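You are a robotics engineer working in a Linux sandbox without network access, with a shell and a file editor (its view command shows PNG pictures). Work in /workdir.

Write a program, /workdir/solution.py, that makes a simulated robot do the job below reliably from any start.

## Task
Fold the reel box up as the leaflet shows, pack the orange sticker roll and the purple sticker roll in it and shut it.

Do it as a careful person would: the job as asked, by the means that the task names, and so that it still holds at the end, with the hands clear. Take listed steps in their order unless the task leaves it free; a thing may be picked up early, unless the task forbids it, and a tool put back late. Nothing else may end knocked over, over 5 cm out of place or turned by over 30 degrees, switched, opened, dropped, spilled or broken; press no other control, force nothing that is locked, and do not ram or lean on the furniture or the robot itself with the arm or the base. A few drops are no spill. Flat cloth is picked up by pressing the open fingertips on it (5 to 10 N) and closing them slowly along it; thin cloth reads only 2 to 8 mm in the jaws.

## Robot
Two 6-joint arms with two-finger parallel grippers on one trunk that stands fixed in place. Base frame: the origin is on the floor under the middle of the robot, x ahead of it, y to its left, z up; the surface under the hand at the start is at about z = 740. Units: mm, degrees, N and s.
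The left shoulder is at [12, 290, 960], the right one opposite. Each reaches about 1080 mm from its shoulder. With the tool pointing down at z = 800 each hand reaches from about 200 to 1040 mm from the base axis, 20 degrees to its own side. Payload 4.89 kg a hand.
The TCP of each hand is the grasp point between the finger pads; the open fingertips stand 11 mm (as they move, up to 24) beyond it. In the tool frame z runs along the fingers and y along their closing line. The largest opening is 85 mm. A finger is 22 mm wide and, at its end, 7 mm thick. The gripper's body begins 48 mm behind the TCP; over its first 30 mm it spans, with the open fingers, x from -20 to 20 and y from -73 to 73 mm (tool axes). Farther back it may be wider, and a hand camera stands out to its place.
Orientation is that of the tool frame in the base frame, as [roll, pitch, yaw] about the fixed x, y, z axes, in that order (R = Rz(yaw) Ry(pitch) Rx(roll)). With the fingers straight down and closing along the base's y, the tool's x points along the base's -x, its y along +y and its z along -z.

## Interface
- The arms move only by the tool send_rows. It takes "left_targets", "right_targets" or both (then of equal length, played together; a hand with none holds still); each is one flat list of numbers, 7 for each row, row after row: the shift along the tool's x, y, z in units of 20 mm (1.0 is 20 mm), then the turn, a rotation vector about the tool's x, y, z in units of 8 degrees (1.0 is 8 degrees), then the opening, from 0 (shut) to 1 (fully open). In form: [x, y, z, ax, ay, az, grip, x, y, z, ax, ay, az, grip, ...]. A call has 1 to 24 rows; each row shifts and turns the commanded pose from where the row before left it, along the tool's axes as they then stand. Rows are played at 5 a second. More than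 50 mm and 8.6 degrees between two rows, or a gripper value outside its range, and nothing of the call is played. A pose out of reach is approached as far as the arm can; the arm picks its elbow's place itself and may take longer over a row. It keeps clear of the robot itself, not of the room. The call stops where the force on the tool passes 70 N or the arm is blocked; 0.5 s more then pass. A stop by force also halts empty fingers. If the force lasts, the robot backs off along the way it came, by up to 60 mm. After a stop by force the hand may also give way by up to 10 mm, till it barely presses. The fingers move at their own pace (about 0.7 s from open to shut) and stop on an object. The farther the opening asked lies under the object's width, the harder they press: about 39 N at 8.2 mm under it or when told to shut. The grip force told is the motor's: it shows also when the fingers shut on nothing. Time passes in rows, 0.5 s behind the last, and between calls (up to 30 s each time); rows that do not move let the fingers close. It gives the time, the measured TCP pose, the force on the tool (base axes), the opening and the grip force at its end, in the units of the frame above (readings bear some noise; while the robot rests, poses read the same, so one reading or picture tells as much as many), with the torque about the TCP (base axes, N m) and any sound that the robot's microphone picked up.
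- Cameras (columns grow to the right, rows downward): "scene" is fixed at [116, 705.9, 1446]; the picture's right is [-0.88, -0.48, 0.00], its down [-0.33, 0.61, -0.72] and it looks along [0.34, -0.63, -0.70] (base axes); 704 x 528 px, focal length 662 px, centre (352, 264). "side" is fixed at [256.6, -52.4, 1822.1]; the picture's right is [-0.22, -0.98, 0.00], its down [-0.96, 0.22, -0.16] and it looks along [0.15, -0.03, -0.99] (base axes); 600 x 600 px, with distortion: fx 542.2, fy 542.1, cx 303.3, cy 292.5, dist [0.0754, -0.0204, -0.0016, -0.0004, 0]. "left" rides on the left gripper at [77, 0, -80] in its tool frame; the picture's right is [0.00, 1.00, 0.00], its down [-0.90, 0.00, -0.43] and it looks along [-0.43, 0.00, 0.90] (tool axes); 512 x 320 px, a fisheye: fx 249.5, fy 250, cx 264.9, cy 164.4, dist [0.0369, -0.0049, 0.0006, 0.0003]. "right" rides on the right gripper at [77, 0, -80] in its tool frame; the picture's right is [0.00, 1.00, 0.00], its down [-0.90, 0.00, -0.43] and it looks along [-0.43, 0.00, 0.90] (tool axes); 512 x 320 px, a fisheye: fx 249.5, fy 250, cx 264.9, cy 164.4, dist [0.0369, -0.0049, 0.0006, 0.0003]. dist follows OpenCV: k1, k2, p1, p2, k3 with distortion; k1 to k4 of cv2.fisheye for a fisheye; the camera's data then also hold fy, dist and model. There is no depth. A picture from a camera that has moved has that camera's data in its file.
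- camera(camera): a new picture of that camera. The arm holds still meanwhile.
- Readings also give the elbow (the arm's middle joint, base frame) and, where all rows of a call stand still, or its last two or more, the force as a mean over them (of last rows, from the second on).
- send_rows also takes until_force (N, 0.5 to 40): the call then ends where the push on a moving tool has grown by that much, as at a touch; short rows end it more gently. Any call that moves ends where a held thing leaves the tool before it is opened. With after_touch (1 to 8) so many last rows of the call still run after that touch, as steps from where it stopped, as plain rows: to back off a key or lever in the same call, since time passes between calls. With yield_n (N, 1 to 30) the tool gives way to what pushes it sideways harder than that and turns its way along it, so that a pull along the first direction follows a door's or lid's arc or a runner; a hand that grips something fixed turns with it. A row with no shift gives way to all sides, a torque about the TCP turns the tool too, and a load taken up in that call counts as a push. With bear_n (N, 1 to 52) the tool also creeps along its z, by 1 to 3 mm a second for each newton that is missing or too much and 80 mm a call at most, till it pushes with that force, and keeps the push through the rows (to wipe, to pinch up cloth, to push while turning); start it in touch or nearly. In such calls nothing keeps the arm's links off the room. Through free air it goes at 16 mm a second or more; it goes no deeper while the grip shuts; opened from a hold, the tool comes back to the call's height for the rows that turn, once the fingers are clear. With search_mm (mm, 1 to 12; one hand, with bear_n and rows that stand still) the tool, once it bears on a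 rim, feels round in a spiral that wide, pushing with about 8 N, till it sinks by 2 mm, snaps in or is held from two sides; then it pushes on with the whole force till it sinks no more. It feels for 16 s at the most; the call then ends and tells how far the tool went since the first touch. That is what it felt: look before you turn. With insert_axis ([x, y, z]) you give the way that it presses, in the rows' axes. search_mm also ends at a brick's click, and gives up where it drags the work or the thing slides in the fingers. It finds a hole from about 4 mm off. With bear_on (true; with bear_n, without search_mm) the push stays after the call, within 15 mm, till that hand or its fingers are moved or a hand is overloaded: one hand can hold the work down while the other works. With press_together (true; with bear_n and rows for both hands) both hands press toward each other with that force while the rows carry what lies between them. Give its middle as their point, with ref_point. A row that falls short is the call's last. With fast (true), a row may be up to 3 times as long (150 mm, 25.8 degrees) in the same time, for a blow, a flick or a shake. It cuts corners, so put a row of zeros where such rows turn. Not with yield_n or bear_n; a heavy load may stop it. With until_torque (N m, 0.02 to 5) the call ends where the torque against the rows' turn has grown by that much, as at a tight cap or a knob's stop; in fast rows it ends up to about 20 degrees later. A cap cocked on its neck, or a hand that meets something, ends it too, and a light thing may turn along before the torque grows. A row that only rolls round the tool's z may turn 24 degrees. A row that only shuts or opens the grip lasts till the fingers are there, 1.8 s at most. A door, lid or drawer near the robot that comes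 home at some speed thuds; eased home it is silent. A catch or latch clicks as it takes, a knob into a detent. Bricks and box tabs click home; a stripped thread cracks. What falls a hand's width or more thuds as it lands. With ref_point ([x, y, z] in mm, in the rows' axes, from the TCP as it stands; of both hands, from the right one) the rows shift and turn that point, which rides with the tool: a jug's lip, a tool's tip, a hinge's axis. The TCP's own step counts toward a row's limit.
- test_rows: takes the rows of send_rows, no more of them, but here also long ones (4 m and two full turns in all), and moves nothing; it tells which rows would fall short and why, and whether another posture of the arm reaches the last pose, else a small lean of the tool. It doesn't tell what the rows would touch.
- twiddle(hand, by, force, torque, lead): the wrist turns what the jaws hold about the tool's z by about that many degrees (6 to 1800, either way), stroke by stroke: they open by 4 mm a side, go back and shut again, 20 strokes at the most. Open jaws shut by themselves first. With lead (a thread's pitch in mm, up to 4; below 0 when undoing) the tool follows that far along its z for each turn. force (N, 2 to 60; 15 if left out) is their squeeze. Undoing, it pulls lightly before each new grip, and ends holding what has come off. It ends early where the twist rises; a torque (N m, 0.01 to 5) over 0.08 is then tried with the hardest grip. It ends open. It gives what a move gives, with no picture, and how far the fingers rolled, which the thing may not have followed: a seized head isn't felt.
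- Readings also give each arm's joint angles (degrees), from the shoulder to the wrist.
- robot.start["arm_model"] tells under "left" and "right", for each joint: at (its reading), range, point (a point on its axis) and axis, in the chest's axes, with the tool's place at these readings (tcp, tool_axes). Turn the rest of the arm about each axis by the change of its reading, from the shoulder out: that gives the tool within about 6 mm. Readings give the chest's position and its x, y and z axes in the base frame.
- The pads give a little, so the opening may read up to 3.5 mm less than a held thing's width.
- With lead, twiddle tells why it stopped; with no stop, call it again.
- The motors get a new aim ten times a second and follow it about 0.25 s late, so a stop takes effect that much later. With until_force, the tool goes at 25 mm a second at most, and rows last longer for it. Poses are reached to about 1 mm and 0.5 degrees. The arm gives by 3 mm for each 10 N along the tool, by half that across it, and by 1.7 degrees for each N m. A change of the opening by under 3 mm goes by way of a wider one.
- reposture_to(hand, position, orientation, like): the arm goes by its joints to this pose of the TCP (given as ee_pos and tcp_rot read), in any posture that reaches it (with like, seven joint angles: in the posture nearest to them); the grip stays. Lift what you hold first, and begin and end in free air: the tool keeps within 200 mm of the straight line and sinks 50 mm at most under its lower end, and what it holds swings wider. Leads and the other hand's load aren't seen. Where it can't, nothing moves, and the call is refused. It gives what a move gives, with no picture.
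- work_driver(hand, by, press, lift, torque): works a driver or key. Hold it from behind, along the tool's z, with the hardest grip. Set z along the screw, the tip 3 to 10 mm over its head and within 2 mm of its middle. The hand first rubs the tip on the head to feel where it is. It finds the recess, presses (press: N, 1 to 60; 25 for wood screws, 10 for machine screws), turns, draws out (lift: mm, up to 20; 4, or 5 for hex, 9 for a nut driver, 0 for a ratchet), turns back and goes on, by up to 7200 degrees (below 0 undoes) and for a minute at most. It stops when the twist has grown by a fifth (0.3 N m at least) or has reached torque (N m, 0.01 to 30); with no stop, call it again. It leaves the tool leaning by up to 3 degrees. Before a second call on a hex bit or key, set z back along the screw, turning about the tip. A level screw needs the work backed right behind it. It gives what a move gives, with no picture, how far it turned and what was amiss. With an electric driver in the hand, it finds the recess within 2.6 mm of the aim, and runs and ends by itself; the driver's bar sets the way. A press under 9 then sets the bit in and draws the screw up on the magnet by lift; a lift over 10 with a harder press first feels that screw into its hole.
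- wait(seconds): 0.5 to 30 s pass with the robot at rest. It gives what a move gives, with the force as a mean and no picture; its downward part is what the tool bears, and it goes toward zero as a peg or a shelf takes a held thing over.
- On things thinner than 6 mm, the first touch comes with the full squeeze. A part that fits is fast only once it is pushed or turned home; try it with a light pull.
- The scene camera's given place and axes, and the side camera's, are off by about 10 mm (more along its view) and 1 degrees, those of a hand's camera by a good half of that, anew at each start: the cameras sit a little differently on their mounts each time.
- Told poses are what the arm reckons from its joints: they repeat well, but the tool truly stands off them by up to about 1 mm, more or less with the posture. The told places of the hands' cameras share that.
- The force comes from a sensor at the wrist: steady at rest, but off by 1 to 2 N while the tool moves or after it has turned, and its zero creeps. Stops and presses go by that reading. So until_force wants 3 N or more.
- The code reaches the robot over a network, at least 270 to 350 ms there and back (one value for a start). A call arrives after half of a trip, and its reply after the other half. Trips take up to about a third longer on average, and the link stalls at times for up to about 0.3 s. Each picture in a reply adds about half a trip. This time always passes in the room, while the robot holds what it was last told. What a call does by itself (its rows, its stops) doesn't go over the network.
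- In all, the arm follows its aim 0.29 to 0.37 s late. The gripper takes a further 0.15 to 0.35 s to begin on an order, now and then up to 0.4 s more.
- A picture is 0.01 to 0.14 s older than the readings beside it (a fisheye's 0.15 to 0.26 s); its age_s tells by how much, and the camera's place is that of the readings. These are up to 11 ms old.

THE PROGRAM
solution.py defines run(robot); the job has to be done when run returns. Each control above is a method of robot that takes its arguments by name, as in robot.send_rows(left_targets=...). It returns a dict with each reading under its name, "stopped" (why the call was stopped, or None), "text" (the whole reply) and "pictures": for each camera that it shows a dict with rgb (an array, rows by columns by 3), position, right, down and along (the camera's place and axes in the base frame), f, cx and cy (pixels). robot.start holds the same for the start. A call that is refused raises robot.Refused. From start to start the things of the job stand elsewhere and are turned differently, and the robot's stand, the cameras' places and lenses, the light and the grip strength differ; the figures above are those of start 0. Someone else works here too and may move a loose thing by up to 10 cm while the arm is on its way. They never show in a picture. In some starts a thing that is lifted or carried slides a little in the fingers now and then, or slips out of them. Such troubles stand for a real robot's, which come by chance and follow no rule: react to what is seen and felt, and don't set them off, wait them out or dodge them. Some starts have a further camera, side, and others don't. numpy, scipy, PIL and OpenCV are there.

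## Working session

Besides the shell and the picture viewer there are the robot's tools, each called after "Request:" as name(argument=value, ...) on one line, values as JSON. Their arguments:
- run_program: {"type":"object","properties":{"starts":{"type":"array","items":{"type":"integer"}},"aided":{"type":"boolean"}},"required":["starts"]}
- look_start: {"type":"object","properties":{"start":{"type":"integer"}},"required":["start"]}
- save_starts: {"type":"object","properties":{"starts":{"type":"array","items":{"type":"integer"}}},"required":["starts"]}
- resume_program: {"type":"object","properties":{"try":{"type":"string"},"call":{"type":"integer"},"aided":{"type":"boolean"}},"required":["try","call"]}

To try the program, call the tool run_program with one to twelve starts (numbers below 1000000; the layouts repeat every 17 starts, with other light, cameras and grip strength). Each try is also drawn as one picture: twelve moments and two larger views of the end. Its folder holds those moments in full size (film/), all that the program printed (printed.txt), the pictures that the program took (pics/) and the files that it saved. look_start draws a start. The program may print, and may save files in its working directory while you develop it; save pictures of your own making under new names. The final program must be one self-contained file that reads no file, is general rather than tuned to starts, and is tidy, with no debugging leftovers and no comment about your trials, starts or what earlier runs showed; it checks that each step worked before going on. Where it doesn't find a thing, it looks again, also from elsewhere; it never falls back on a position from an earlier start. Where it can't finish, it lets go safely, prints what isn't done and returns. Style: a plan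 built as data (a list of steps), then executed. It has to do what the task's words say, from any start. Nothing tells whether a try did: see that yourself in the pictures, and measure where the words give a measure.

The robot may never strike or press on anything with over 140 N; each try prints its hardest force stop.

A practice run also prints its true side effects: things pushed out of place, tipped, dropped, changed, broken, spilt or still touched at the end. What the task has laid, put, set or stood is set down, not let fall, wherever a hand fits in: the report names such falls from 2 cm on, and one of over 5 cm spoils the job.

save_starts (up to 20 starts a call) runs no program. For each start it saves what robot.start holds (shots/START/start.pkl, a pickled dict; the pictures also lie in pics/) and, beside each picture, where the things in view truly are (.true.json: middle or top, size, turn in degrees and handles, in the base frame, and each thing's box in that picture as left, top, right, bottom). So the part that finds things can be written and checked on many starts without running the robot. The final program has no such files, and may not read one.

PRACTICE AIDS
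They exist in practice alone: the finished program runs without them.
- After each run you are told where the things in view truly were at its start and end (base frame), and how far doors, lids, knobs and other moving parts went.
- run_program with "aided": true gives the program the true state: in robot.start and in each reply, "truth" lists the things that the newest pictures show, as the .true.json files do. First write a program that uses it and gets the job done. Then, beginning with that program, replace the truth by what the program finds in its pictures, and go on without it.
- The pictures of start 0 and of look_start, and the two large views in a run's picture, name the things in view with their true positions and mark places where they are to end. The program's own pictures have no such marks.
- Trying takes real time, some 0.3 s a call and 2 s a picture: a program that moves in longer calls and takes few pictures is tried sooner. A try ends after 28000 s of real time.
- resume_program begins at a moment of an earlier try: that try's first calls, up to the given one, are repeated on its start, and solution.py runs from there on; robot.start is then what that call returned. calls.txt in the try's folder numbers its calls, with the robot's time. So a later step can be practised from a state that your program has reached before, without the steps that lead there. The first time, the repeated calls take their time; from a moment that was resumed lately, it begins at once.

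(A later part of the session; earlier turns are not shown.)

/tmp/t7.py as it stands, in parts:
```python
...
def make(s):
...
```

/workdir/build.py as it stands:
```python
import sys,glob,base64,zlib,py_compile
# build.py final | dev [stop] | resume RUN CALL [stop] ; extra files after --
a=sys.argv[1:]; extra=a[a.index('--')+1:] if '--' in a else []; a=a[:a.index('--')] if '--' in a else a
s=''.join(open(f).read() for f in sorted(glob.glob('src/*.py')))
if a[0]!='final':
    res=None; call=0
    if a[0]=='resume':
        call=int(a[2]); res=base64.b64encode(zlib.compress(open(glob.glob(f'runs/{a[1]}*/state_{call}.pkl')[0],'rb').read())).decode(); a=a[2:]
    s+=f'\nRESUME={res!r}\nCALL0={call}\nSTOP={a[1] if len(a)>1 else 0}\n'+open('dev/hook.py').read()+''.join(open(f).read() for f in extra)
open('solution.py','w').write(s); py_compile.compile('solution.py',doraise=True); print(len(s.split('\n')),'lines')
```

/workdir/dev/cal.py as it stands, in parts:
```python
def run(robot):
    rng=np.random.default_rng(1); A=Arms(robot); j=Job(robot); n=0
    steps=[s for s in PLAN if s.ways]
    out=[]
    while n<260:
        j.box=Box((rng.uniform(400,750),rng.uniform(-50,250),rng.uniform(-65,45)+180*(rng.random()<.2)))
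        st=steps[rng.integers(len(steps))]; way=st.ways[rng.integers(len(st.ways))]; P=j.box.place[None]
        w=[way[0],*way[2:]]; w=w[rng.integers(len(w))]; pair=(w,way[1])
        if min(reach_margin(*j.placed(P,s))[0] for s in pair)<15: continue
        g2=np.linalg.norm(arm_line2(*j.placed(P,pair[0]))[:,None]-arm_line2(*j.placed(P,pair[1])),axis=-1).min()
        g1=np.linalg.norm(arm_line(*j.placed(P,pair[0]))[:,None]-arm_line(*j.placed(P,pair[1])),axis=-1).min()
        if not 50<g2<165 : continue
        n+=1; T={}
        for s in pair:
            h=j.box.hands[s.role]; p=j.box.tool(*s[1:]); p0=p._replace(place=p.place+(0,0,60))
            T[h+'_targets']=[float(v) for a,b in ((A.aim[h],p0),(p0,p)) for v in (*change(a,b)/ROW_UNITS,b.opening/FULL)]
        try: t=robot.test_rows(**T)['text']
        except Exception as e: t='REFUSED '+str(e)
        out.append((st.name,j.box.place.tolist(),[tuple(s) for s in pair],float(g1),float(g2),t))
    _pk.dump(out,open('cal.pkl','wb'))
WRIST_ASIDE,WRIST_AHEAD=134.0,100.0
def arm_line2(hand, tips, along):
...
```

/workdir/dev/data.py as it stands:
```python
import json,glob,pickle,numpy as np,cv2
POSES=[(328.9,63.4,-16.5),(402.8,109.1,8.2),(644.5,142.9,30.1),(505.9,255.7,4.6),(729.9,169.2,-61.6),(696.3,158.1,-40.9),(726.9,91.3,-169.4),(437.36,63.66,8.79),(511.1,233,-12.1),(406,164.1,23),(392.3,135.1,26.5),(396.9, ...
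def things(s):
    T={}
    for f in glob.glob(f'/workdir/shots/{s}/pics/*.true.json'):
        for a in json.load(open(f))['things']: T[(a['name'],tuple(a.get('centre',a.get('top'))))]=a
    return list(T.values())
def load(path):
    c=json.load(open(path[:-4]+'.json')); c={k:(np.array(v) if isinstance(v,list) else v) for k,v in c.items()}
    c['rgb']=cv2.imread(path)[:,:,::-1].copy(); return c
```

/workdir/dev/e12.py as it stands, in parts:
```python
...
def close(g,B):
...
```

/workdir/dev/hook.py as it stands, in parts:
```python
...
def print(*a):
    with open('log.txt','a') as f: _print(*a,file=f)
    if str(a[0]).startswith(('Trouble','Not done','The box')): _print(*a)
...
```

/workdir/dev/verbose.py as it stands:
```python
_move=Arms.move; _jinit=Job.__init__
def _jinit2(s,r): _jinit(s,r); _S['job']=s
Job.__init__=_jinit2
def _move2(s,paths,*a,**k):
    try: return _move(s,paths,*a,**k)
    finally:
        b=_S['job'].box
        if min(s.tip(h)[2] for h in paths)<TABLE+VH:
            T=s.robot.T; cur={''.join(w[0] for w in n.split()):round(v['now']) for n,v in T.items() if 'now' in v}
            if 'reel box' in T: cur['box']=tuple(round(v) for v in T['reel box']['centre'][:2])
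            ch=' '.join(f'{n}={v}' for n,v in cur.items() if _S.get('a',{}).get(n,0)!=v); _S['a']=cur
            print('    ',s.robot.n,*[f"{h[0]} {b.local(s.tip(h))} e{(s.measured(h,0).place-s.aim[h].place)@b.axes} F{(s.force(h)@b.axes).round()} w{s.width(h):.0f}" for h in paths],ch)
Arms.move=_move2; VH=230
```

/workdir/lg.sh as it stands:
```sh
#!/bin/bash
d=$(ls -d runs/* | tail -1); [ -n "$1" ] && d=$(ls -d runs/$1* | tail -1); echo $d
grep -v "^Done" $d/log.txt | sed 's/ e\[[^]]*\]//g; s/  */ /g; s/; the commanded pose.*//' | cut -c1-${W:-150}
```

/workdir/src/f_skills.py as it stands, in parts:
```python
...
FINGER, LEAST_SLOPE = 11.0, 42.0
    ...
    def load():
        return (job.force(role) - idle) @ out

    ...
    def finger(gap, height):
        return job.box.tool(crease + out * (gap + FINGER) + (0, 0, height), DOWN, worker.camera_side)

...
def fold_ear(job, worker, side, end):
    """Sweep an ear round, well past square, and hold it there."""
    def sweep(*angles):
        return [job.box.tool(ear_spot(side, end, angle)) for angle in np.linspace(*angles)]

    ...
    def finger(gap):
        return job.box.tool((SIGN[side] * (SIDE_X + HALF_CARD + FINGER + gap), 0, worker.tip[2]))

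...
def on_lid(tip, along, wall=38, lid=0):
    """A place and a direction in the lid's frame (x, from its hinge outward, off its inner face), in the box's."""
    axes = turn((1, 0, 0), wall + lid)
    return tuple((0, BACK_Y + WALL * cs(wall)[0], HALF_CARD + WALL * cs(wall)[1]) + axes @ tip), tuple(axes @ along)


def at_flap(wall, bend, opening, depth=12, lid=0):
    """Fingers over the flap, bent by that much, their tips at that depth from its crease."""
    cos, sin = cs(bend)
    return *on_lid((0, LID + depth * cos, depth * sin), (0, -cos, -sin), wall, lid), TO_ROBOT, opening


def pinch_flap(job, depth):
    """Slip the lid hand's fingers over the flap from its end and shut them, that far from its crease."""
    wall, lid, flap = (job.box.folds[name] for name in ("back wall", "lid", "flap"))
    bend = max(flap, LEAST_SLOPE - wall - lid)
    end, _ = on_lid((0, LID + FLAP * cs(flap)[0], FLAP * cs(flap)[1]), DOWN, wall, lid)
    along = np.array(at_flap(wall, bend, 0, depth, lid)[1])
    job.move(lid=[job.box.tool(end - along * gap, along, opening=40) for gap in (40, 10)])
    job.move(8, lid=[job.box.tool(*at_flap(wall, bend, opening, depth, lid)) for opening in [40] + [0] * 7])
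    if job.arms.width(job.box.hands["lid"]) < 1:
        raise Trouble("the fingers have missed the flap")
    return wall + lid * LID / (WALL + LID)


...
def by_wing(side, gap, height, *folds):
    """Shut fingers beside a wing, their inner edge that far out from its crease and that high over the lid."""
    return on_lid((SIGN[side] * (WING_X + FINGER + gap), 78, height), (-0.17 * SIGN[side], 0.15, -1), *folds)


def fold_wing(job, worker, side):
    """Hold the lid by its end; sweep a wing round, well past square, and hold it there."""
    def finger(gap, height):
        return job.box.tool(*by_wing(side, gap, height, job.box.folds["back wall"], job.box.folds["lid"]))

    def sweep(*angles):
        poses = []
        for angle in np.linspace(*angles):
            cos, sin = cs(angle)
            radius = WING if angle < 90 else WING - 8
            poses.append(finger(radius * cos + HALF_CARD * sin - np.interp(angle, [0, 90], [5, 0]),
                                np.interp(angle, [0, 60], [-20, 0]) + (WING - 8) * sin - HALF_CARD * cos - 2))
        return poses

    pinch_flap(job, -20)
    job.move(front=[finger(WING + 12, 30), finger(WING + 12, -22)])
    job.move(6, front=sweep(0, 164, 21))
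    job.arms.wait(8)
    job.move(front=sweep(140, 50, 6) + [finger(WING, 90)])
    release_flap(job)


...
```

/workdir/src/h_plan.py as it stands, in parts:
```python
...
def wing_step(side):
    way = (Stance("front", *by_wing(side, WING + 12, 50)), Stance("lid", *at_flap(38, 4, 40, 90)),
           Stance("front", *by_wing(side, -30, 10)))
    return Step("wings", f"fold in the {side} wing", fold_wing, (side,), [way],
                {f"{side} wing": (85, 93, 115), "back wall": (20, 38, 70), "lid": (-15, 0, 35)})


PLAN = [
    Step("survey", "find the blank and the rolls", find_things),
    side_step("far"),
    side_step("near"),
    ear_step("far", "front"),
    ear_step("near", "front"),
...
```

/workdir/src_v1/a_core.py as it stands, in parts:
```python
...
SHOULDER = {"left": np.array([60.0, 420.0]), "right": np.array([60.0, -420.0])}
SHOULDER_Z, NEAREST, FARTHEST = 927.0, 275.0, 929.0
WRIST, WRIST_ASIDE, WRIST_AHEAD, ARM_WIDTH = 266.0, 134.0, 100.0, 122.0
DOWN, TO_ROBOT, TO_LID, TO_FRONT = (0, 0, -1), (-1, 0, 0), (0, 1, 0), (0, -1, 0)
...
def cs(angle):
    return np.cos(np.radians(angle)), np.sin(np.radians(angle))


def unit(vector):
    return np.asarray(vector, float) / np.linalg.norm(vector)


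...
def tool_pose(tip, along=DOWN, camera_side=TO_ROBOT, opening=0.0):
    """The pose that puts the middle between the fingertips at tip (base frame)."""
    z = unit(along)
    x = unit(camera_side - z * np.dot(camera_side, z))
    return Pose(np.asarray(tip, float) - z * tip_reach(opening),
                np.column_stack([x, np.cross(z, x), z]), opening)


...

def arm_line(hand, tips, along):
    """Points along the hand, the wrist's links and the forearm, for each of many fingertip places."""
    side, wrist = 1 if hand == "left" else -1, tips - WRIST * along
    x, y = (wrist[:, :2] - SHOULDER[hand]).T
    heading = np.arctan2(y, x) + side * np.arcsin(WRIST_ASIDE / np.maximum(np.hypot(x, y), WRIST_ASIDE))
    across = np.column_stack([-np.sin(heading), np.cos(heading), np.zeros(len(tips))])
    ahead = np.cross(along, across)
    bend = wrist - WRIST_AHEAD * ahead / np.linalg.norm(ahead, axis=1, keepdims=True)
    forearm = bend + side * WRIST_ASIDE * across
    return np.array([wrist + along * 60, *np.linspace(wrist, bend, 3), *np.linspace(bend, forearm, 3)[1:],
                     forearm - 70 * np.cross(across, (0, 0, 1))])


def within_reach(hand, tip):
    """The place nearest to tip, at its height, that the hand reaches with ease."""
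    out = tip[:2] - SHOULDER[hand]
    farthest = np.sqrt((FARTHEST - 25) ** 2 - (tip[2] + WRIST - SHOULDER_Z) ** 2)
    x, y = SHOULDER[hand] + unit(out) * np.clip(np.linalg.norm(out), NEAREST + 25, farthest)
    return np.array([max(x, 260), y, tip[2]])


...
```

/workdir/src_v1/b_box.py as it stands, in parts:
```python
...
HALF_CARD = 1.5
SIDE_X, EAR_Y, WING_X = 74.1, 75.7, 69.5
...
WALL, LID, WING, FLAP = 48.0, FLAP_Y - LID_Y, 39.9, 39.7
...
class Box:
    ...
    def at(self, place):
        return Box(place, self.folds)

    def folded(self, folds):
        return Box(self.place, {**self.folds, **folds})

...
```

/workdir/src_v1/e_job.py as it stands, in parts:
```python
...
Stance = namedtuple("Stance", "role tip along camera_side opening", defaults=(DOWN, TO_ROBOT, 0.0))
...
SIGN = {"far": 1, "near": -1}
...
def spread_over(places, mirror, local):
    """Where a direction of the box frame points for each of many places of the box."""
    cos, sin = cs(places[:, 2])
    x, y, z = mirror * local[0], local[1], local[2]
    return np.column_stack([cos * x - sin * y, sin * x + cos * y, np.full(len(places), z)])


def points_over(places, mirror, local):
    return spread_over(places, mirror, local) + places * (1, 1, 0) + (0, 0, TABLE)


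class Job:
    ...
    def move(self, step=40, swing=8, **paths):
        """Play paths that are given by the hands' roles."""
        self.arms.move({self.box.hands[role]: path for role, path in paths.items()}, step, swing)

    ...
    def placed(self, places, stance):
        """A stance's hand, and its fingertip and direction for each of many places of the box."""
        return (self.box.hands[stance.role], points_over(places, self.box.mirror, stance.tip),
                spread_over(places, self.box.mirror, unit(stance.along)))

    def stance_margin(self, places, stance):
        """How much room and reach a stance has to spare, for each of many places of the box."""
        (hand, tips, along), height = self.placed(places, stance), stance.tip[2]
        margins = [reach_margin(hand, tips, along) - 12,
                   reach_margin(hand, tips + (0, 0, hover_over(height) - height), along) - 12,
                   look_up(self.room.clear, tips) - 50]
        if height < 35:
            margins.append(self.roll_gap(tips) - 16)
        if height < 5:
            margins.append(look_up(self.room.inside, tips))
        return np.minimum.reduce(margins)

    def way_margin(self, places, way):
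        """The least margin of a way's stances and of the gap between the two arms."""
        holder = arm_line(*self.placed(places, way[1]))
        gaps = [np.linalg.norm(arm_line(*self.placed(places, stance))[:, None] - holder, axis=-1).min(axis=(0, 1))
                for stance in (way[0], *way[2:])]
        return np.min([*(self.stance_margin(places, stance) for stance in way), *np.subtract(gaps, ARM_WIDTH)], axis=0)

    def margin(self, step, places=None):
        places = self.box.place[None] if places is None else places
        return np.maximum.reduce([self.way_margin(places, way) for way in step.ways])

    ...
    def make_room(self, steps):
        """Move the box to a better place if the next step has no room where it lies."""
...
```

View /workdir/runs/049_start25/film.png

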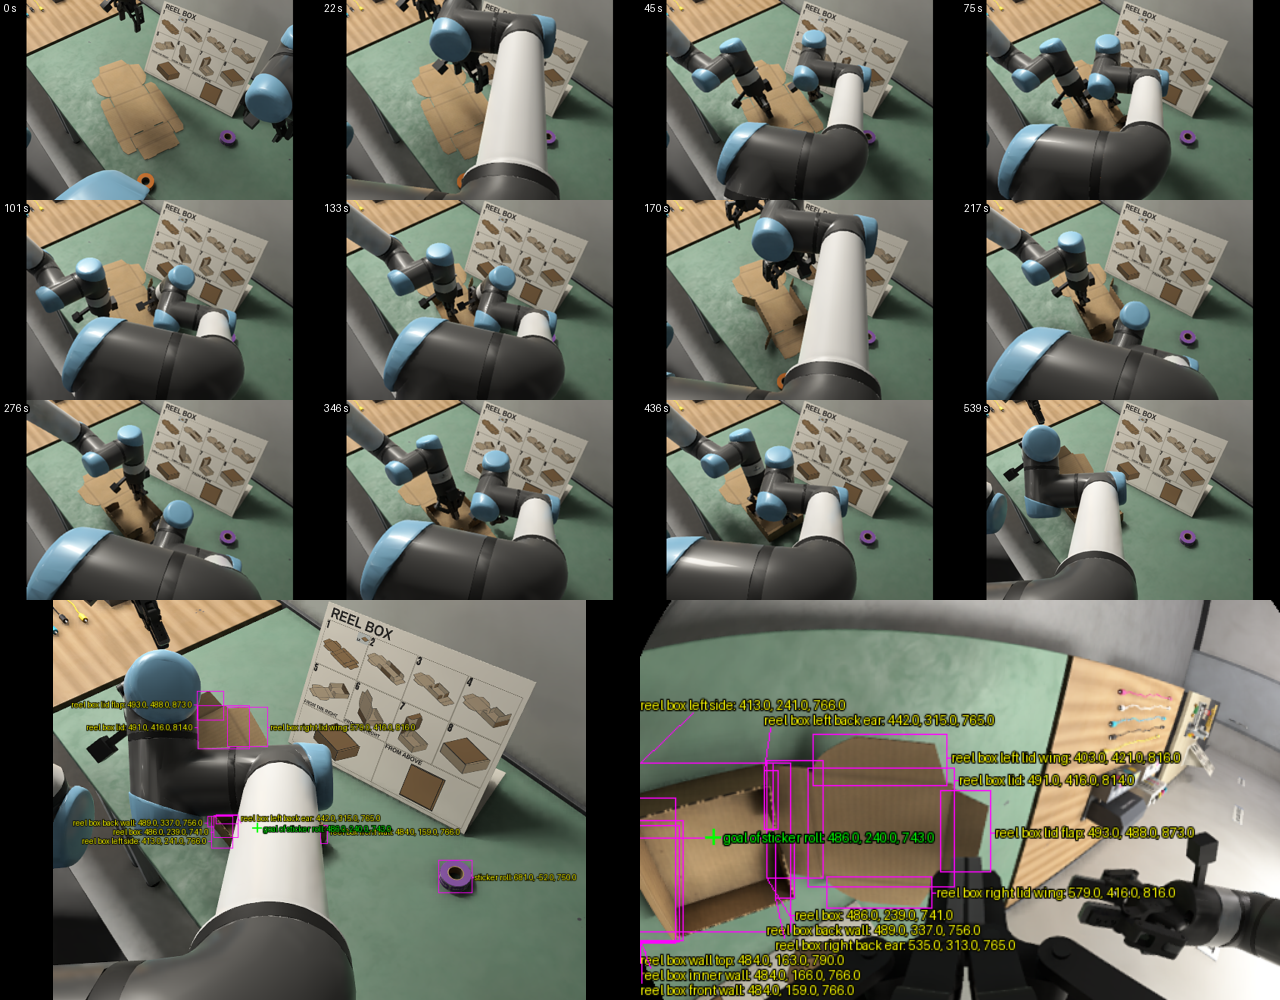

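```bash
cd /workdir && python3 - <<'E'
def edit(f,*pairs):
    s=open(f).read()
    for a,b in zip(pairs[::2],pairs[1::2]):
        assert s.count(a)==1,a
        s=s.replace(a,b)
    open(f,'w').write(s)
s=open('src/a_core.py').read()
a=s.index('def arm_line'); b=s.index('def within_reach')
s=s[:a]+'''def arm_line(hand, tips, along, camera_side):
    """Points along an arm for each of many tool poses: two on the hand, then the wrist, three on the upper arm."""
    side, wrist = 1 if hand == "left" else -1, tips - WRIST * along
    x, y = (wrist[:, :2] - SHOULDER[hand]).T
    heading = np.arctan2(y, x) + side * np.arcsin(WRIST_ASIDE / np.maximum(np.hypot(x, y), WRIST_ASIDE))
    across = np.column_stack([-np.sin(heading), np.cos(heading), np.zeros(len(tips))])
    bend = wrist - WRIST_AHEAD * unit(np.cross(along, across))
    forearm, shoulder = bend + side * WRIST_ASIDE * across, (*SHOULDER[hand], AXLE_Z) - side * AXLE * across
    length = np.linalg.norm(bend - shoulder, axis=1, keepdims=True)
    cos = np.minimum((UPPER_ARM ** 2 - FOREARM ** 2 + length ** 2) / (2 * length * UPPER_ARM), 1)
    to_elbow = unit(bend - shoulder) * cos + np.cross(unit(bend - shoulder), across) * np.sqrt(1 - cos ** 2)
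    return np.array([tips - along * 104, tips - along * 104 + camera_side * 60, wrist + along * 60,
                     *np.linspace(wrist, bend, 3), *np.linspace(bend, forearm, 3)[1:],
                     forearm - 70 * np.cross(across, (0, 0, 1)),
                     *(shoulder + to_elbow * reach for reach in (0, 100, 200))])


def arm_gap(one, other):
    """How far two such arms keep apart; their hands may come close."""
    return np.min([np.linalg.norm(one[mine, None] - other[theirs], axis=-1).min(axis=(0, 1))
                   for mine, theirs in (np.s_[2:, 2:], np.s_[:2, -3:], np.s_[-3:, :2])], axis=0) - ARM_WIDTH


'''+s[b:]
open('src/a_core.py','w').write(s)
edit('src/a_core.py',"    return np.asarray(vector, float) / np.linalg.norm(vector)","    return vector / np.linalg.norm(vector, axis=-1, keepdims=True)",
"WRIST, WRIST_ASIDE","AXLE_Z, AXLE, UPPER_ARM, FOREARM = 960.0, 150.0, 425.0, 392.0\nWRIST, WRIST_ASIDE")
edit('src/e_job.py','''"""A stance's hand, and its fingertip and direction for each of many places of the box."""
        return (self.box.hands[stance.role], points_over(places, self.box.mirror, stance.tip),
                spread_over(places, self.box.mirror, unit(stance.along)))''','''"""A stance's hand, and its fingertip and directions for each of many places of the box."""
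        side, _, along = tool_pose(*stance[1:]).axes.T
        return (self.box.hands[stance.role], points_over(places, self.box.mirror, stance.tip),
                *(spread_over(places, self.box.mirror, way) for way in (along, side)))''',
"(hand, tips, along), height","(hand, tips, along, _), height",
'''        gaps = [np.linalg.norm(arm_line(*self.placed(places, stance))[:, None] - holder, axis=-1).min(axis=(0, 1))
                for stance in (way[0], *way[2:])]
        return np.min([*(self.stance_margin(places, stance) for stance in way), *np.subtract(gaps, ARM_WIDTH)], axis=0)''',
'''        gaps = [arm_gap(arm_line(*self.placed(places, stance)), holder) for stance in (way[0], *way[2:])]
        return np.min([self.stance_margin(places, stance) for stance in way] + gaps, axis=0)''')
edit('src/f_skills.py','''    return on_lid((SIGN[side] * (WING_X + FINGER + gap), 78, height), (-0.17 * SIGN[side], 0.15, -1), *folds)''',
'''    return *on_lid((SIGN[side] * (WING_X + 7 + gap), 78, height), (-0.17 * SIGN[side], 0, -1), *folds), TO_FRONT''')
edit('src/h_plan.py','''    way = (Stance("front", *by_wing(side, WING + 12, 50)), Stance("lid", *at_flap(38, 4, 40, 90)),
           Stance("front", *by_wing(side, -30, 10)))''','''    way = (Stance("lid", *at_flap(38, 4, 40, 90)), Stance("front", *by_wing(side, WING + 15, 10)),
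           Stance("lid", *at_flap(38, 4, 0, -20)))''')
edit('src/f_skills.py',"job.move(front=[finger(WING + 12, 30), finger(WING + 12, -22)])","job.move(front=[finger(WING + 15, -22)])")
s=open('dev/cal.py').read()
s=s[:s.index('WRIST_ASIDE,WRIST_AHEAD=')]
s=s.replace("rng.uniform(400,750),rng.uniform(-50,250),rng.uniform(-65,45)","rng.uniform(330,560),rng.uniform(50,330),rng.uniform(-35,35)")
a=s.index("        g2="); b=s.index("        n+=1")
s=s[:a]+"""        L=[arm_line(*j.placed(P,p)) for p in pair]; g2=arm_gap(*L)[0]+ARM_WIDTH
        D=np.linalg.norm(L[0][:,None]-L[1],axis=-1)[...,0]; D[:9,:9]=999; g1=D.min()
        if not 60<g1<175 or g2<g1-1 : continue
        g1=int(np.argmin(D))
"""+s[b:]
s=s.replace("n<260","n<200")
open('dev/cal.py','w').write(s)
E
python3 build.py dev -- dev/cal.py
```

```text
1462 lines
```

Request:
run_program(starts=[0], aided=true)

```text
start 0: the program crashed; ended at 0 s after 0 calls; force stops 0; side effects: none; picture: runs/050_start0/film.png
truly, at the start (base frame, mm): reel box middle [329.0, 63.0, 741.0], turned -17.0 degrees; sticker roll middle [436.0, -152.0, 750.0], turned -94.0 degrees; reel box inside top [329.0, 65.0, 743.0], turned -17.0 degrees; sticker roll middle [472.0, -287.0, 750.0], turned -150.0 degrees; leaflet middle [707.0, 197.0, 873.0], turned -108.0 degrees; reel box right back ear middle [452.0, 134.0, 741.0], turned to 0.0 degrees (shut 90.0, open 0.0); reel box right side middle [423.0, 35.0, 741.0], turned to -0.0 degrees (shut 90.0, open 0.0); reel box right lid wing middle [471.0, 234.0, 741.0], turned to 0.0 degrees (shut 90.0, open 0.0); reel box back wall middle [358.0, 162.0, 741.0], turned to -0.0 degrees (shut 90.0, open 0.0); reel box right front ear middle [393.0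, -65.0, 741.0], turned to -0.0 degrees (shut 90.0, open 0.0); reel box lid middle [386.0, 256.0, 741.0], turned to 0.0 degrees (shut 90.0, open 0.0); reel box front wall middle [299.0, -36.0, 741.0], turned to -0.0 degrees (shut 90.0, open 0.0); reel box lid flap middle [413.0, 346.0, 741.0], turned to 0.0 degrees (shut 90.0, open 0.0); reel box left back ear middle [264.0, 190.0, 741.0], turned to 0.0 degrees (shut 90.0, open 0.0); reel box wall top middle [292.0, -62.0, 741.0], turned to -0.0 degrees (shut 90.0, open 0.0); reel box left lid wing middle [303.0, 284.0, 741.0], turned to 0.0 degrees (shut 90.0, open 0.0)
truly, at the end (base frame, mm): reel box middle [329.0, 63.0, 741.0], turned -17.0 degrees; sticker roll middle [436.0, -152.0, 750.0], turned -94.0 degrees; reel box inside top [329.0, 65.0, 743.0], turned -17.0 degrees; sticker roll middle [472.0, -287.0, 750.0], turned -150.0 degrees; leaflet middle [707.0, 197.0, 873.0], turned -108.0 degrees; reel box right back ear middle [452.0, 134.0, 741.0], turned to 0.0 degrees (shut 90.0, open 0.0); reel box right side middle [423.0, 35.0, 741.0], turned to -0.0 degrees (shut 90.0, open 0.0); reel box right lid wing middle [471.0, 234.0, 741.0], turned to 0.0 degrees (shut 90.0, open 0.0); reel box back wall middle [358.0, 162.0, 741.0], turned to -0.0 degrees (shut 90.0, open 0.0); reel box right front ear middle [393.0, -65.0, 741.0], turned to -0.0 degrees (shut 90.0, open 0.0); reel box lid middle [386.0, 256.0, 741.0], turned to 0.0 degrees (shut 90.0, open 0.0); reel box front wall middle [299.0, -36.0, 741.0], turned to -0.0 degrees (shut 90.0, open 0.0); reel box lid flap middle [413.0, 346.0, 741.0], turned to 0.0 degrees (shut 90.0, open 0.0); reel box left back ear middle [264.0, 190.0, 741.0],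 turned to 0.0 degrees (shut 90.0, open 0.0); reel box wall top middle [292.0, -62.0, 741.0], turned to -0.0 degrees (shut 90.0, open 0.0); reel box left lid wing middle [303.0, 284.0, 741.0], turned to 0.0 degrees (shut 90.0, open 0.0)
truly, parts that move: reel box right back ear turns from 90 (shut) to 0 (open) degrees: 0 at the start, 0 to 0 on the way, 0 at the end; reel box right side turns from 90 (shut) to 0 (open) degrees: -0 at the start, -0 to -0 on the way, -0 at the end; reel box right lid wing turns from 90 (shut) to 0 (open) degrees: 0 at the start, 0 to 0 on the way, 0 at the end; reel box back wall turns from 90 (shut) to 0 (open) degrees: -0 at the start, -0 to -0 on the way, -0 at the end; reel box right front ear turns from 90 (shut) to 0 (open) degrees: -0 at the start, -0 to -0 on the way, -0 at the end; reel box lid turns from 90 (shut) to 0 (open) degrees: 0 at the start, 0 to 0 on the way, 0 at the end; reel box front wall turns from 90 (shut) to 0 (open) degrees: -0 at the start, -0 to -0 on the way, -0 at the end; reel box lid flap turns from 90 (shut) to 0 (open) degrees: 0 at the start, 0 to 0 on the way, 0 at the end
Traceback (most recent call last):
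  File "solution.py", line 1449, in run
    if min(reach_margin(*j.placed(P,s))[0] for s in pair)<15: continue
       ~~~^^^^^^^^^^^^^^^^^^^^^^^^^^^^^^^^^^^^^^^^^^^^^^^
  File "solution.py", line 1449, in <genexpr>
    if min(reach_margin(*j.placed(P,s))[0] for s in pair)<15: continue
           ~~~~~~~~~~~~^^^^^^^^^^^^^^^^
TypeError: reach_margin() takes from 2 to 3 positional arguments but 4 were given
```

```bash
cd /workdir && cat > /tmp/t9.py <<'E'
import pickle,numpy as np,collections,glob
o=pickle.load(open(sorted(glob.glob('runs/*/cal.pkl'))[-1],'rb'))
bad=np.array(['other arm' in x[5] for x in o]); g=np.array([x[3:5] for x in o])
print([(lo,int((bad&(g[:,1]>=lo)&(g[:,1]<lo+10)).sum()),int(((g[:,1]>=lo)&(g[:,1]<lo+10)).sum())) for lo in range(60,180,10)])
for x,b in sorted(zip(o,bad),key=lambda e:-e[0][4]):
    if b and x[4]>110: print(x[0],np.round(x[1]),x[2][0][0],divmod(round(x[3]),12),round(x[4]),x[5][:100].replace('\n',' '))
print(collections.Counter(x[5][:90] for x,b in zip(o,bad) if not b).most_common(5))
E
python3 /tmp/t9.py
```

```text
[(60, 1, 1), (70, 0, 0), (80, 11, 11), (90, 3, 4), (100, 9, 19), (110, 2, 11), (120, 0, 23), (130, 0, 21), (140, 1, 27), (150, 0, 76), (160, 0, 67), (170, 0, 0)]
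fold in the near back ear [411. 176.  11.] front (16, 5) 147 right hand would fall short: row 1, 2 (row 1: the arm would meet the other arm; short by 29.0 mm and
fold up the far side [732.  95. -59.] lid (8, 3) 119 right hand would fall short: row 1 (row 1: the arm would meet the other arm; short by 142.0 mm and 1
fold up the far side [711.  81. -61.] lid (8, 5) 117 left hand would fall short: row 1 (row 1: the arm would meet the other arm; short by 64.0 mm and 12.
[('every row is in reach', 231), ('right hand would fall short: row 1 (row 1: joint 3 at its end (1 is at the shoulder); shor', 1), ('left hand would fall short: row 1 (row 1: joint 3 at its end (1 is at the shoulder); short', 1)]
```

```bash
cd /workdir && sed -i 's/reach_margin(\*j.placed(P,s))/reach_margin(*j.placed(P,s)[:3])/' dev/cal.py && python3 build.py dev -- dev/cal.py && python3 /tmp/t7.py | cut -c1-150
```

```text
1462 lines
0 [329.  63. -16.] [ 27. -14.  28. -37.  48.   8.  67.  10.  50.  61.  -5.  86.  89.  44. -49.  55.  70.]
1 [403. 109.   8.] [ 40.  32.  14.  14.  70.  14.  70.  70.  91.  28.  79. 102.  55.  14.  14.  40.  15.]
2 [644. 143.  30.] [ 40.  39. -16. 128.  73.  73.  73. 149.  91.  31. 109. 102.  80. -77.  81.  55.  86.]
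3 [506. 256.   5.] [ 23.  40.  86.  80.  79.  30.  79.  91.  91.  50. 148.  92.  99. -27.  41.  55. 199.]
4 [730. 169. -62.] [  18.   40.  -33.  -33.   15.  134.   52.  102.   75.   91.   91.   75. -227. -208. -208. -208. -192.]
    lid [660. 139. -32.] 3.2442235946655273 [ 34.  40.  61.  86.  58.  58.  58. 102.  62.  20. 200. 102.  13.  15.  23.  23.  27.]
5 [696. 158. -41.] [ 15.  40.  36.  71.  53. 105.  75. 105.  68.  73. 159. 102. -85. -71. -71. -71. -62.]
    lid [666. 128. -31.] 4.851589202880859 [ 33.  40.  14.  55.  84.  93.  92. 107.  54.  81. 200. 102.  14.  14.  23.  23.  27.]
6 [ 727.   91. -169.] [ 40.  18. 106. 122. -13.  24.  64. 130.  91. 116. 116.  49.  34.  12. 134.  55. 118.]
7 [437.  64.   9.] [ 40.  28.  51.  51.  91.  64.  91.  91.  91.  62. 131. 102.  53.  32.  32.  43.  32.]
8 [511. 233. -12.] [ 40.  40. 119.  89.  99.  68.  99.  97.  91.  73. 196. 102.  99.  23.  40.  50. 253.]
9 [406. 164.  23.] [ 40.  28. -56. -56.  77. -16.  77.  77.  65.  31.  31. 102. -17. -64. -64. -34. -62.]
10 [392. 135.  26.] [  40.   38.  -86.  -86.   68.    4.   68.   68.   66.   27.   27.   98.  -75. -116. -116.  -92. -116.]
    lid [422. 135.  12.] 5.009713411331177 [ 34.  28.  16.  16.  67.  16.  58.  67.  91.  35.  79. 102.  61.  18.  18.  45.  20.]
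11 [397. 118. -10.] [ -4.  40.  63.  41.   8.   6.  21.  73.  83.  36. 100.  45.  99.   2.  12.  55. 136.]
12 [433. 136. -18.] [  2.  40.  52.  65. -28.  32.  25.  83.  88.  10. 115.  69.  99.   4.  31.  55. 133.]
13 [349. 150. -12.] [ 27.   0.  66. -10.  88. -18.  88.  18.  70.  59.  59.  91.  98.  94. -38.  55. 103.]
14 [409. 242. -14.] [  8. -27.  58.  39.  12. -20.  49.   8.  91.  98.  98.  49.  99.  -4. -50.  47. 117.]
15 [427. 147.  -8.] [ 40.  40.  88.  74.  53.   7.  78.  74.  91.   9. 122.  95.  99. 108.  22.  55. 162.]
16 [402. 170. -25.] [  4.   3.  35.  27.  -5.   3.  27.  41.  72. 107.  71.  41.  90. -19. -22.  48.  91.]
```

Request:
run_program(starts=[13], aided=true)

```text
start 13: the program ran to its end; ended at 65 s after 200 calls; force stops 0; side effects: none; picture: runs/051_start13/film.png
truly, at the start (base frame, mm): reel box middle [349.0, 150.0, 741.0], turned -12.0 degrees; sticker roll middle [357.0, -207.0, 750.0], turned 62.0 degrees; reel box inside top [350.0, 151.0, 743.0], turned -12.0 degrees; sticker roll middle [677.0, -59.0, 750.0], turned -40.0 degrees; leaflet middle [756.0, 256.0, 873.0], turned -87.0 degrees; reel box right lid wing middle [478.0, 331.0, 741.0], turned to 0.0 degrees (shut 90.0, open 0.0); reel box lid flap middle [411.0, 438.0, 741.0], turned to 0.0 degrees (shut 90.0, open 0.0); reel box right back ear middle [467.0, 229.0, 741.0], turned to 0.0 degrees (shut 90.0, open 0.0); reel box lid middle [392.0, 346.0, 741.0], turned to 0.0 degrees (shut 90.0, open 0.0); reel box right front ear middle [423.0, 26.0, 741.0], turned to -0.0 degrees (shut 90.0, open 0.0)
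truly, at the end (base frame, mm): reel box middle [349.0, 150.0, 741.0], turned -12.0 degrees; sticker roll middle [357.0, -207.0, 750.0], turned 62.0 degrees; reel box inside top [350.0, 151.0, 743.0], turned -12.0 degrees; sticker roll middle [677.0, -59.0, 750.0], turned -40.0 degrees; leaflet middle [756.0, 256.0, 873.0], turned -87.0 degrees; reel box right lid wing middle [478.0, 331.0, 741.0], turned to 0.0 degrees (shut 90.0, open 0.0); reel box lid flap middle [411.0, 438.0, 741.0], turned to 0.0 degrees (shut 90.0, open 0.0); reel box right back ear middle [467.0, 229.0, 741.0], turned to 0.0 degrees (shut 90.0, open 0.0); reel box lid middle [392.0, 346.0, 741.0], turned to 0.0 degrees (shut 90.0, open 0.0); reel box right front ear middle [423.0, 26.0, 741.0], turned to -0.0 degrees (shut 90.0, open 0.0)
truly, parts that move: reel box right lid wing turns from 90 (shut) to 0 (open) degrees: 0 at the start, 0 to 0 on the way, 0 at the end; reel box lid flap turns from 90 (shut) to 0 (open) degrees: 0 at the start, 0 to 0 on the way, 0 at the end; reel box right back ear turns from 90 (shut) to 0 (open) degrees: 0 at the start, 0 to 0 on the way, 0 at the end; reel box lid turns from 90 (shut) to 0 (open) degrees: 0 at the start, 0 to 0 on the way, 0 at the end; reel box right front ear turns from 90 (shut) to 0 (open) degrees: -0 at the start, -0 to -0 on the way, -0 at the end
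```

```bash
cd /workdir && python3 /tmp/t9.py
```

```text
[(60, 9, 9), (70, 10, 10), (80, 10, 10), (90, 16, 16), (100, 16, 16), (110, 7, 10), (120, 14, 25), (130, 5, 19), (140, 1, 18), (150, 1, 21), (160, 0, 35), (170, 0, 11)]
lift the back wall off the table [391. 292. 154.] lid (3, 10) 153 right hand would fall short: row 1 (row 1: the arm would meet the other arm; short by 6.0 mm and 0.0
lift the front strip off the table [338. 291. -13.] front (2, 9) 143 right hand would fall short: row 1, 2 (row 1: the arm would meet the other arm; short by 11.0 mm and
fold in the near front ear [364. 263. -25.] front (1, 9) 136 left hand would fall short: row 2 (row 2: the arm would meet the other arm; short by 45.0 mm and 0.0
fold up the near side [356. 210. -21.] front (4, 10) 135 right hand would fall short: row 1 (row 1: the arm would meet the other arm; short by 6.0 mm and 0.0
lift the front strip off the table [364. 293. -26.] front (3, 10) 134 right hand would fall short: row 1, 2 (row 1: the arm would meet the other arm; short by 35.0 mm and
fold in the near front ear [435. 297. -16.] front (1, 9) 133 left hand would fall short: row 2 (row 2: the arm would meet the other arm; short by 28.0 mm and 0.0
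fold in the near wing [468. 240.   2.] lid (9, 2) 132 left hand would fall short: row 2 (row 2: the arm would meet the other arm; short by 50.0 mm and 0.0
set the near side upright [361. 163. -21.] front (1, 9) 130 left hand would fall short: row 2 (row 2: the arm would meet the other arm; short by 50.0 mm and 0.0
fold in the near wing [417. 158.  -8.] lid (9, 2) 129 left hand would fall short: row 1, 2 (row 1: the arm would meet the other arm; short by 6.0 mm and 2
set the near side upright [444. 325.  -6.] front (4, 10) 128 left hand would fall short: row 1 (row 1: the arm would meet the other arm; short by 9.0 mm and 3.0 
set the near side upright [380. 200.  -7.] front (1, 9) 128 right hand would fall short: row 1, 2 (row 1: the arm would meet the other arm; short by 7.0 mm and 
set the near side upright [436. 313.   8.] front (1, 9) 127 left hand would fall short: row 2 (row 2: the arm would meet the other arm; short by 50.0 mm and 0.0
fold in the near back ear [391. 260. 160.] lid (1, 9) 126 right hand would fall short: row 1, 2 (row 1: the arm would meet the other arm; short by 20.0 mm and
fold in the near back ear [414. 169.   3.] front (1, 9) 126 left hand would fall short: row 1, 2 (row 1: the arm would meet the other arm; short by 7.0 mm and 2
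fold in the near front ear [399. 319.  -9.] front (1, 9) 125 left hand would fall short: row 2 (row 2: the arm would meet the other arm; short by 28.0 mm and 0.0
set the near side upright [348. 162. -28.] front (1, 9) 125 left hand would fall short: row 1, 2 (row 1: the arm would meet the other arm; short by 5.0 mm and 2
set the near side upright [381. 226. -26.] front (4, 10) 123 left hand would fall short: row 2 (row 2: the arm would meet the other arm; short by 58.0 mm and 0.0
fold in the near wing [399. 143.  -4.] lid (9, 0) 122 left hand would fall short: row 1, 2 (row 1: the arm would meet the other arm; short by 18.0 mm and 
fold in the near wing [487. 330.  31.] lid (9, 0) 122 right hand would fall short: row 1, 2 (row 1: the arm would meet the other arm; short by 25.0 mm and
set the near side upright [407. 253.  -4.] front (1, 9) 120 left hand would fall short: row 2 (row 2: the arm would meet the other arm; short by 49.0 mm and 0.0
fold in the near front ear [385. 270. -19.] front (1, 9) 120 right hand would fall short: row 1, 2 (row 1: the arm would meet the other arm; short by 26.0 mm and
fold in the near wing [492. 328. -14.] lid (10, 4) 117 left hand would fall short: row 2 (row 2: the arm would meet the other arm; short by 50.0 mm and 0.0
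fold in the near wing [437. 197.   6.] lid (9, 0) 116 left hand would fall short: row 2 (row 2: the arm would meet the other arm; short by 5.0 mm and 0.0 
fold in the near back ear [330. 110. -15.] front (1, 9) 116 left hand would fall short: row 2 (row 2: the arm would meet the other arm; short by 55.0 mm and 0.0
set the near side upright [411. 320.  13.] front (1, 9) 114 right hand would fall short: row 1, 2 (row 1: the arm would meet the other arm; short by 22.0 mm and
fold in the near wing [471. 285.  24.] lid (9, 0) 113 left hand would fall short: row 2 (row 2: the arm would meet the other arm; short by 20.0 mm and 0.0
fold in the near back ear [352. 292. 154.] lid (1, 9) 112 right hand would fall short: row 1, 2 (row 1: the arm would meet the other arm; short by 44.0 mm and
set the near side upright [399. 264.  -4.] front (1, 9) 111 right hand would fall short: row 1, 2 (row 1: the arm would meet the other arm; short by 37.0 mm and
[('every row is in reach', 111)]
```

```bash
cd /workdir && cat > /tmp/ed.py <<'E'
def edit(f,*pairs):
    f='/workdir/src/'+f; s=open(f).read()
    for a,b in zip(pairs[::2],pairs[1::2]):
        assert s.count(a)==1,(s.count(a),a)
        s=s.replace(a,b)
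    open(f,'w').write(s)
def section(f,start,end,new):
    f='/workdir/src/'+f; s=open(f).read(); a=s.index(start); b=s.index(end,a) if end else len(s)
    open(f,'w').write(s[:a]+new+s[b:])
E
python3 - <<'E'
exec(open('/tmp/ed.py').read())
section('a_core.py','def arm_gap','def within_reach','''def arm_gap(one, other):
    """How much room two such arms leave between them; the hands themselves may come close."""
    radii = np.repeat([55, 61, 85], [2, 7, 3])
    needed = np.add.outer(radii, radii)
    needed[:2, :-3] = needed[:-3, :2] = 0
    return np.min(np.linalg.norm(one[:, None] - other, axis=-1) - needed[..., None], axis=(0, 1))


''')
edit('a_core.py',"WRIST, WRIST_ASIDE, WRIST_AHEAD, ARM_WIDTH = 266.0, 134.0, 100.0, 122.0","WRIST, WRIST_ASIDE, WRIST_AHEAD = 266.0, 134.0, 100.0")
E
cat > /tmp/t10.py <<'E'
exec(open('/tmp/t7.py').read().split("if __name__")[0])
for s in map(int,sys.argv[1:]):
    j,info=make(s); steps=list(PLAN[1:]); out=f'{s} {j.box.place}'; t=time.time(); j.tried=Counter()
    def slide(h,p):
        global out; out+=f' [{steps[0].name[-14:]} {j.margin(steps[0])[0]:.0f}->{p}]'; j.box=j.box.at(p)
    j.slide=slide
    while steps:
        peers=[x for x in steps if x.stage==steps[0].stage]
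        if len(peers)>1: steps[:len(peers)]=sorted(peers,key=lambda step:-min(j.margin(step)[0],0))
        if steps[0].ways:
            j.make_room(steps); m=j.margin(steps[0])[0]
            if m<0: out+=f' !!{steps[0].name[-14:]} {m:.0f}'
            j.box=j.box.folded({k:v[1] for k,v in steps[0].folds.items()})
        else: j.rolls={}
        steps.pop(0)
    print(out,round(time.time()-t),flush=True)
E
(python3 /tmp/t10.py 0 1 2 3 4 5 6 7 8 > /tmp/o1 &  python3 /tmp/t10.py 9 10 11 12 13 14 15 16 > /tmp/o2; wait); cat /tmp/o1 /tmp/o2
```

```text
0 [329.  63. -16.] [ the near side -14->[389.  83.  -6.]] 8
1 [403. 109.   8.] 0
2 [644. 143.  30.] [ far front ear -16->[584.  83.  20.]] 4
3 [506. 256.   5.] [n the far wing -27->[496. 236.  -5.]] 1
4 [730. 169. -62.] [ far front ear -33->[660. 139. -32.]] 3
5 [696. 158. -41.] [e back wall up -85->[666. 128. -31.]] 1
6 [ 727.   91. -169.] [e far back ear -13->[ 707.   71. -169.]] 5
7 [437.  64.   9.] 0
8 [511. 233. -12.] 0
9 [406. 164.  23.] [ near back ear -16->[456. 164.  18.]] 6
10 [392. 135.  26.] [ far front ear -86->[422. 125.  12.]] 5
11 [397. 118. -10.] [p the far side -4->[377.  88. -14.]] [ the near wing -3->[397.  88. -14.]] 9
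12 [433. 136. -18.] [e far back ear -28->[433. 126.   7.]] 5
13 [349. 150. -12.] [near front ear -10->[399.  90. -12.]] 6
14 [409. 242. -14.] [ the near side -27->[419. 102.   1.]] 7
15 [427. 147.  -8.] [ the near wing -2->[437. 137.  -8.]] 1
16 [402. 170. -25.] [e far back ear -5->[402. 100.   5.]] 4
```

```bash
cd /workdir && tail -3 runs/049_start25/calls.txt; printf '\nATTEMPTS=1\n' > dev/once.py; python3 build.py resume 049_start25 250 17 -- dev/verbose.py dev/once.py
```

```text
250 533.7 s camera
251 537.7 s send_rows
252 539.2 s send_rows
1457 lines
```

Request:
resume_program(try="049_start25", call=250, aided=true)

```text
start 25: the program ran to its end; ended at 579 s after 18 calls; force stops 0; side effects: none; picture: runs/052_start25/film.png
truly, at the start (base frame, mm): reel box middle [511.0, 233.0, 741.0], turned -12.0 degrees; sticker roll middle [359.0, 5.0, 750.0], turned -58.0 degrees; reel box inside top [511.0, 235.0, 743.0], turned -12.0 degrees; sticker roll middle [681.0, -52.0, 750.0], turned -68.0 degrees; reel box right lid wing middle [640.0, 415.0, 741.0], turned to 0.0 degrees (shut 90.0, open 0.0); reel box lid middle [553.0, 430.0, 741.0], turned to 0.0 degrees (shut 90.0, open 0.0); reel box right back ear middle [628.0, 313.0, 741.0], turned to 0.0 degrees (shut 90.0, open 0.0); reel box lid flap middle [573.0, 521.0, 741.0], turned to 0.0 degrees (shut 90.0, open 0.0); reel box back wall middle [533.0, 334.0, 741.0], turned to -0.0 degrees (shut 90.0, open 0.0); reel box left lid wing middle [468.0, 451.0, 741.0], turned to 0.0 degrees (shut 90.0, open 0.0); leaflet middle [806.0, 227.0, 873.0], turned -75.0 degrees; reel box left back ear middle [437.0, 354.0, 741.0], turned to 0.0 degrees (shut 90.0, open 0.0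); reel box right side middle [607.0, 213.0, 741.0], turned to -0.0 degrees (shut 90.0, open 0.0); reel box right front ear middle [585.0, 110.0, 741.0], turned to -0.0 degrees (shut 90.0, open 0.0); reel box left side middle [415.0, 254.0, 741.0], turned to -0.0 degrees (shut 90.0, open 0.0); reel box inner wall middle [478.0, 79.0, 741.0], turned to 0.0 degrees (shut 90.0, open 0.0)
truly, at the end (base frame, mm): reel box middle [488.0, 238.0, 741.0], turned -1.0 degrees; sticker roll middle [359.0, 5.0, 750.0], turned -58.0 degrees; reel box inside top [488.0, 240.0, 743.0], turned -1.0 degrees; sticker roll middle [681.0, -52.0, 750.0], turned -68.0 degrees; reel box lid flap middle [493.0, 488.0, 873.0], turned to 12.7 degrees (shut 90.0, open 0.0); reel box lid middle [491.0, 416.0, 814.0], turned to 1.0 degrees (shut 90.0, open 0.0); reel box left lid wing middle [405.0, 416.0, 821.0], turned to 23.1 degrees (shut 90.0, open 0.0); reel box right lid wing middle [579.0, 417.0, 816.0], turned to 0.1 degrees (shut 90.0, open 0.0); reel box wall top middle [486.0, 162.0, 790.0], turned to 86.8 degrees (shut 90.0, open 0.0); reel box front wall middle [486.0, 159.0, 766.0], turned to 89.4 degrees (shut 90.0, open 0.0); reel box inner wall middle [486.0, 166.0, 766.0], turned to 92.3 degrees (shut 90.0, open 0.0); reel box left side middle [414.0, 240.0, 766.0], turned to 91.5 degrees (shut 90.0, open 0.0); reel box right side middle [561.0, 237.0, 766.0], turned to 91.6 degrees (shut 90.0, open 0.0); reel box back wall middle [490.0, 337.0, 756.0], turned to 35.7 degrees (shut 90.0, open 0.0); reel box right back ear middle [536.0, 313.0, 765.0], turned to 89.3 degrees (shut 90.0, open 0.0); reel box left back ear middle [443.0, 314.0, 765.0], turned to 91.2 degrees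 (shut 90.0, open 0.0)
truly, parts that move: reel box right lid wing turns from 90 (shut) to 0 (open) degrees: 0 at the start, 0 to 0.1 on the way, 0.1 at the end; reel box lid turns from 90 (shut) to 0 (open) degrees: 0 at the start, -2.8 to 15.2 on the way, 1 at the end; reel box right back ear turns from 90 (shut) to 0 (open) degrees: 0 at the start, 0 to 89.5 on the way, 89.3 at the end; reel box lid flap turns from 90 (shut) to 0 (open) degrees: 0 at the start, 0 to 30 on the way, 12.7 at the end; reel box back wall turns from 90 (shut) to 0 (open) degrees: -0 at the start, -0 to 83.5 on the way, 35.7 at the end; reel box left lid wing turns from 90 (shut) to 0 (open) degrees: 0 at the start, 0 to 23.1 on the way, 23.1 at the end; reel box left back ear turns from 90 (shut) to 0 (open) degrees: 0 at the start, 0 to 91.4 on the way, 91.2 at the end; reel box right side turns from 90 (shut) to 0 (open) degrees: -0 at the start, -0 to 91.6 on the way, 91.6 at the end
Trouble with 'fold in the near wing': the near wing stands at 24 degrees
Not done: fold in the near wing; fold in the far wing; fold in the flap
```

```bash
cd /workdir && W=220 ./lg.sh
```

```text
runs/052_start25
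# 14 fold in the near wing call 250 t 534 [5.]
 251 l [ 0.4 300.6 202.4] F[-0. -1. -0.] w40 r [-131.1 172.2 106.7] F[-0. -0. -1.] w0 lf=13 wt=87 fw=89 iw=92 ls=92 rs=92 bw=37 lbe=91 rbe=90 box=(486, 239)
 glance q0.98 [-0.6 -1.1 -0.1]
 254 l [ 0.4 300.6 202.3] F[-0. 0. -0.] w40 r [-131.2 172.2 106.8] F[ 0. -0. 0.] w0 
 255 l [ -0.2 300. 182.7] F[-0. 0. -0.] w40 r [-131.2 172.3 86.9] F[-0. -0. 0.] w0 
 256 l [ 0.7 268.8 155.6] F[0. 1. 0.] w40 
 257 l [ 0.3 222.5 104.4] F[ 0. -0. 2.] w5 l=12 bw=32 rbe=89 box=(486, 240)
 258 r [-131.8 192.9 58.3] F[ 0. -0. 0.] w0 
 260 r [-46.4 175.5 83.2] F[-0. -0. 0.] w0 l=14 llw=23 bw=31 box=(489, 241)
 262 r [-116.8 127.1 148.3] F[0. 0. 0.] w0 l=15 box=(488, 241)
 263 l [ 0.6 224.4 104.8] F[0. 0. 0.] w40 l=1 bw=36 box=(488, 238)
 264 l [ 0.4 280.2 168.8] F[ 0. -1. -0.] w40 
 look q0.99 [487.8 238.7 -1.2] [-0.2 0.7 -0.2] nw=24/23 bw=35/36 l=1/1
Trouble with 'fold in the near wing': the near wing stands at 24 degrees
Not done: fold in the near wing; fold in the far wing; fold in the flap
```

```bash
cd /workdir && ls /tmp/ed.py && python3 - <<'E'
exec(open('/tmp/ed.py').read())
edit('f_skills.py',"    bend = max(flap, LEAST_SLOPE - wall - lid)\n","    bend = max(flap, LEAST_SLOPE - wall - lid) if depth > 0 else 0\n")
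section('f_skills.py',"    def sweep(*angles):\n        poses = []","    pinch_flap(job, -20)",'''    def on_wing(angle):
        cos, sin = cs(angle)
        gap, height = np.interp(angle, [0, 90], [-5, 0]), np.interp(angle, [0, 60, 100, 150], [-22, -7, -6, -2])
        return finger((WING if angle < 90 else WING - 8) * cos + HALF_CARD * sin + gap,
                      (WING - 8) * sin - HALF_CARD * cos + height)

''')
edit('f_skills.py',"job.move(6, front=sweep(0, 164, 21))","job.move(6, front=[on_wing(angle) for angle in np.linspace(0, 164, 21)])",
"job.move(front=sweep(140, 50, 6) + [finger(WING, 90)])","job.move(front=[on_wing(angle) for angle in np.linspace(140, 50, 6)] + [finger(WING, 90)])",
"finger(WING + 15, -22)","finger(WING + 15, -24)")
E
python3 build.py resume 049_start25 250 17 -- dev/verbose.py dev/once.py
```

```text
/tmp/ed.py
1454 lines
```

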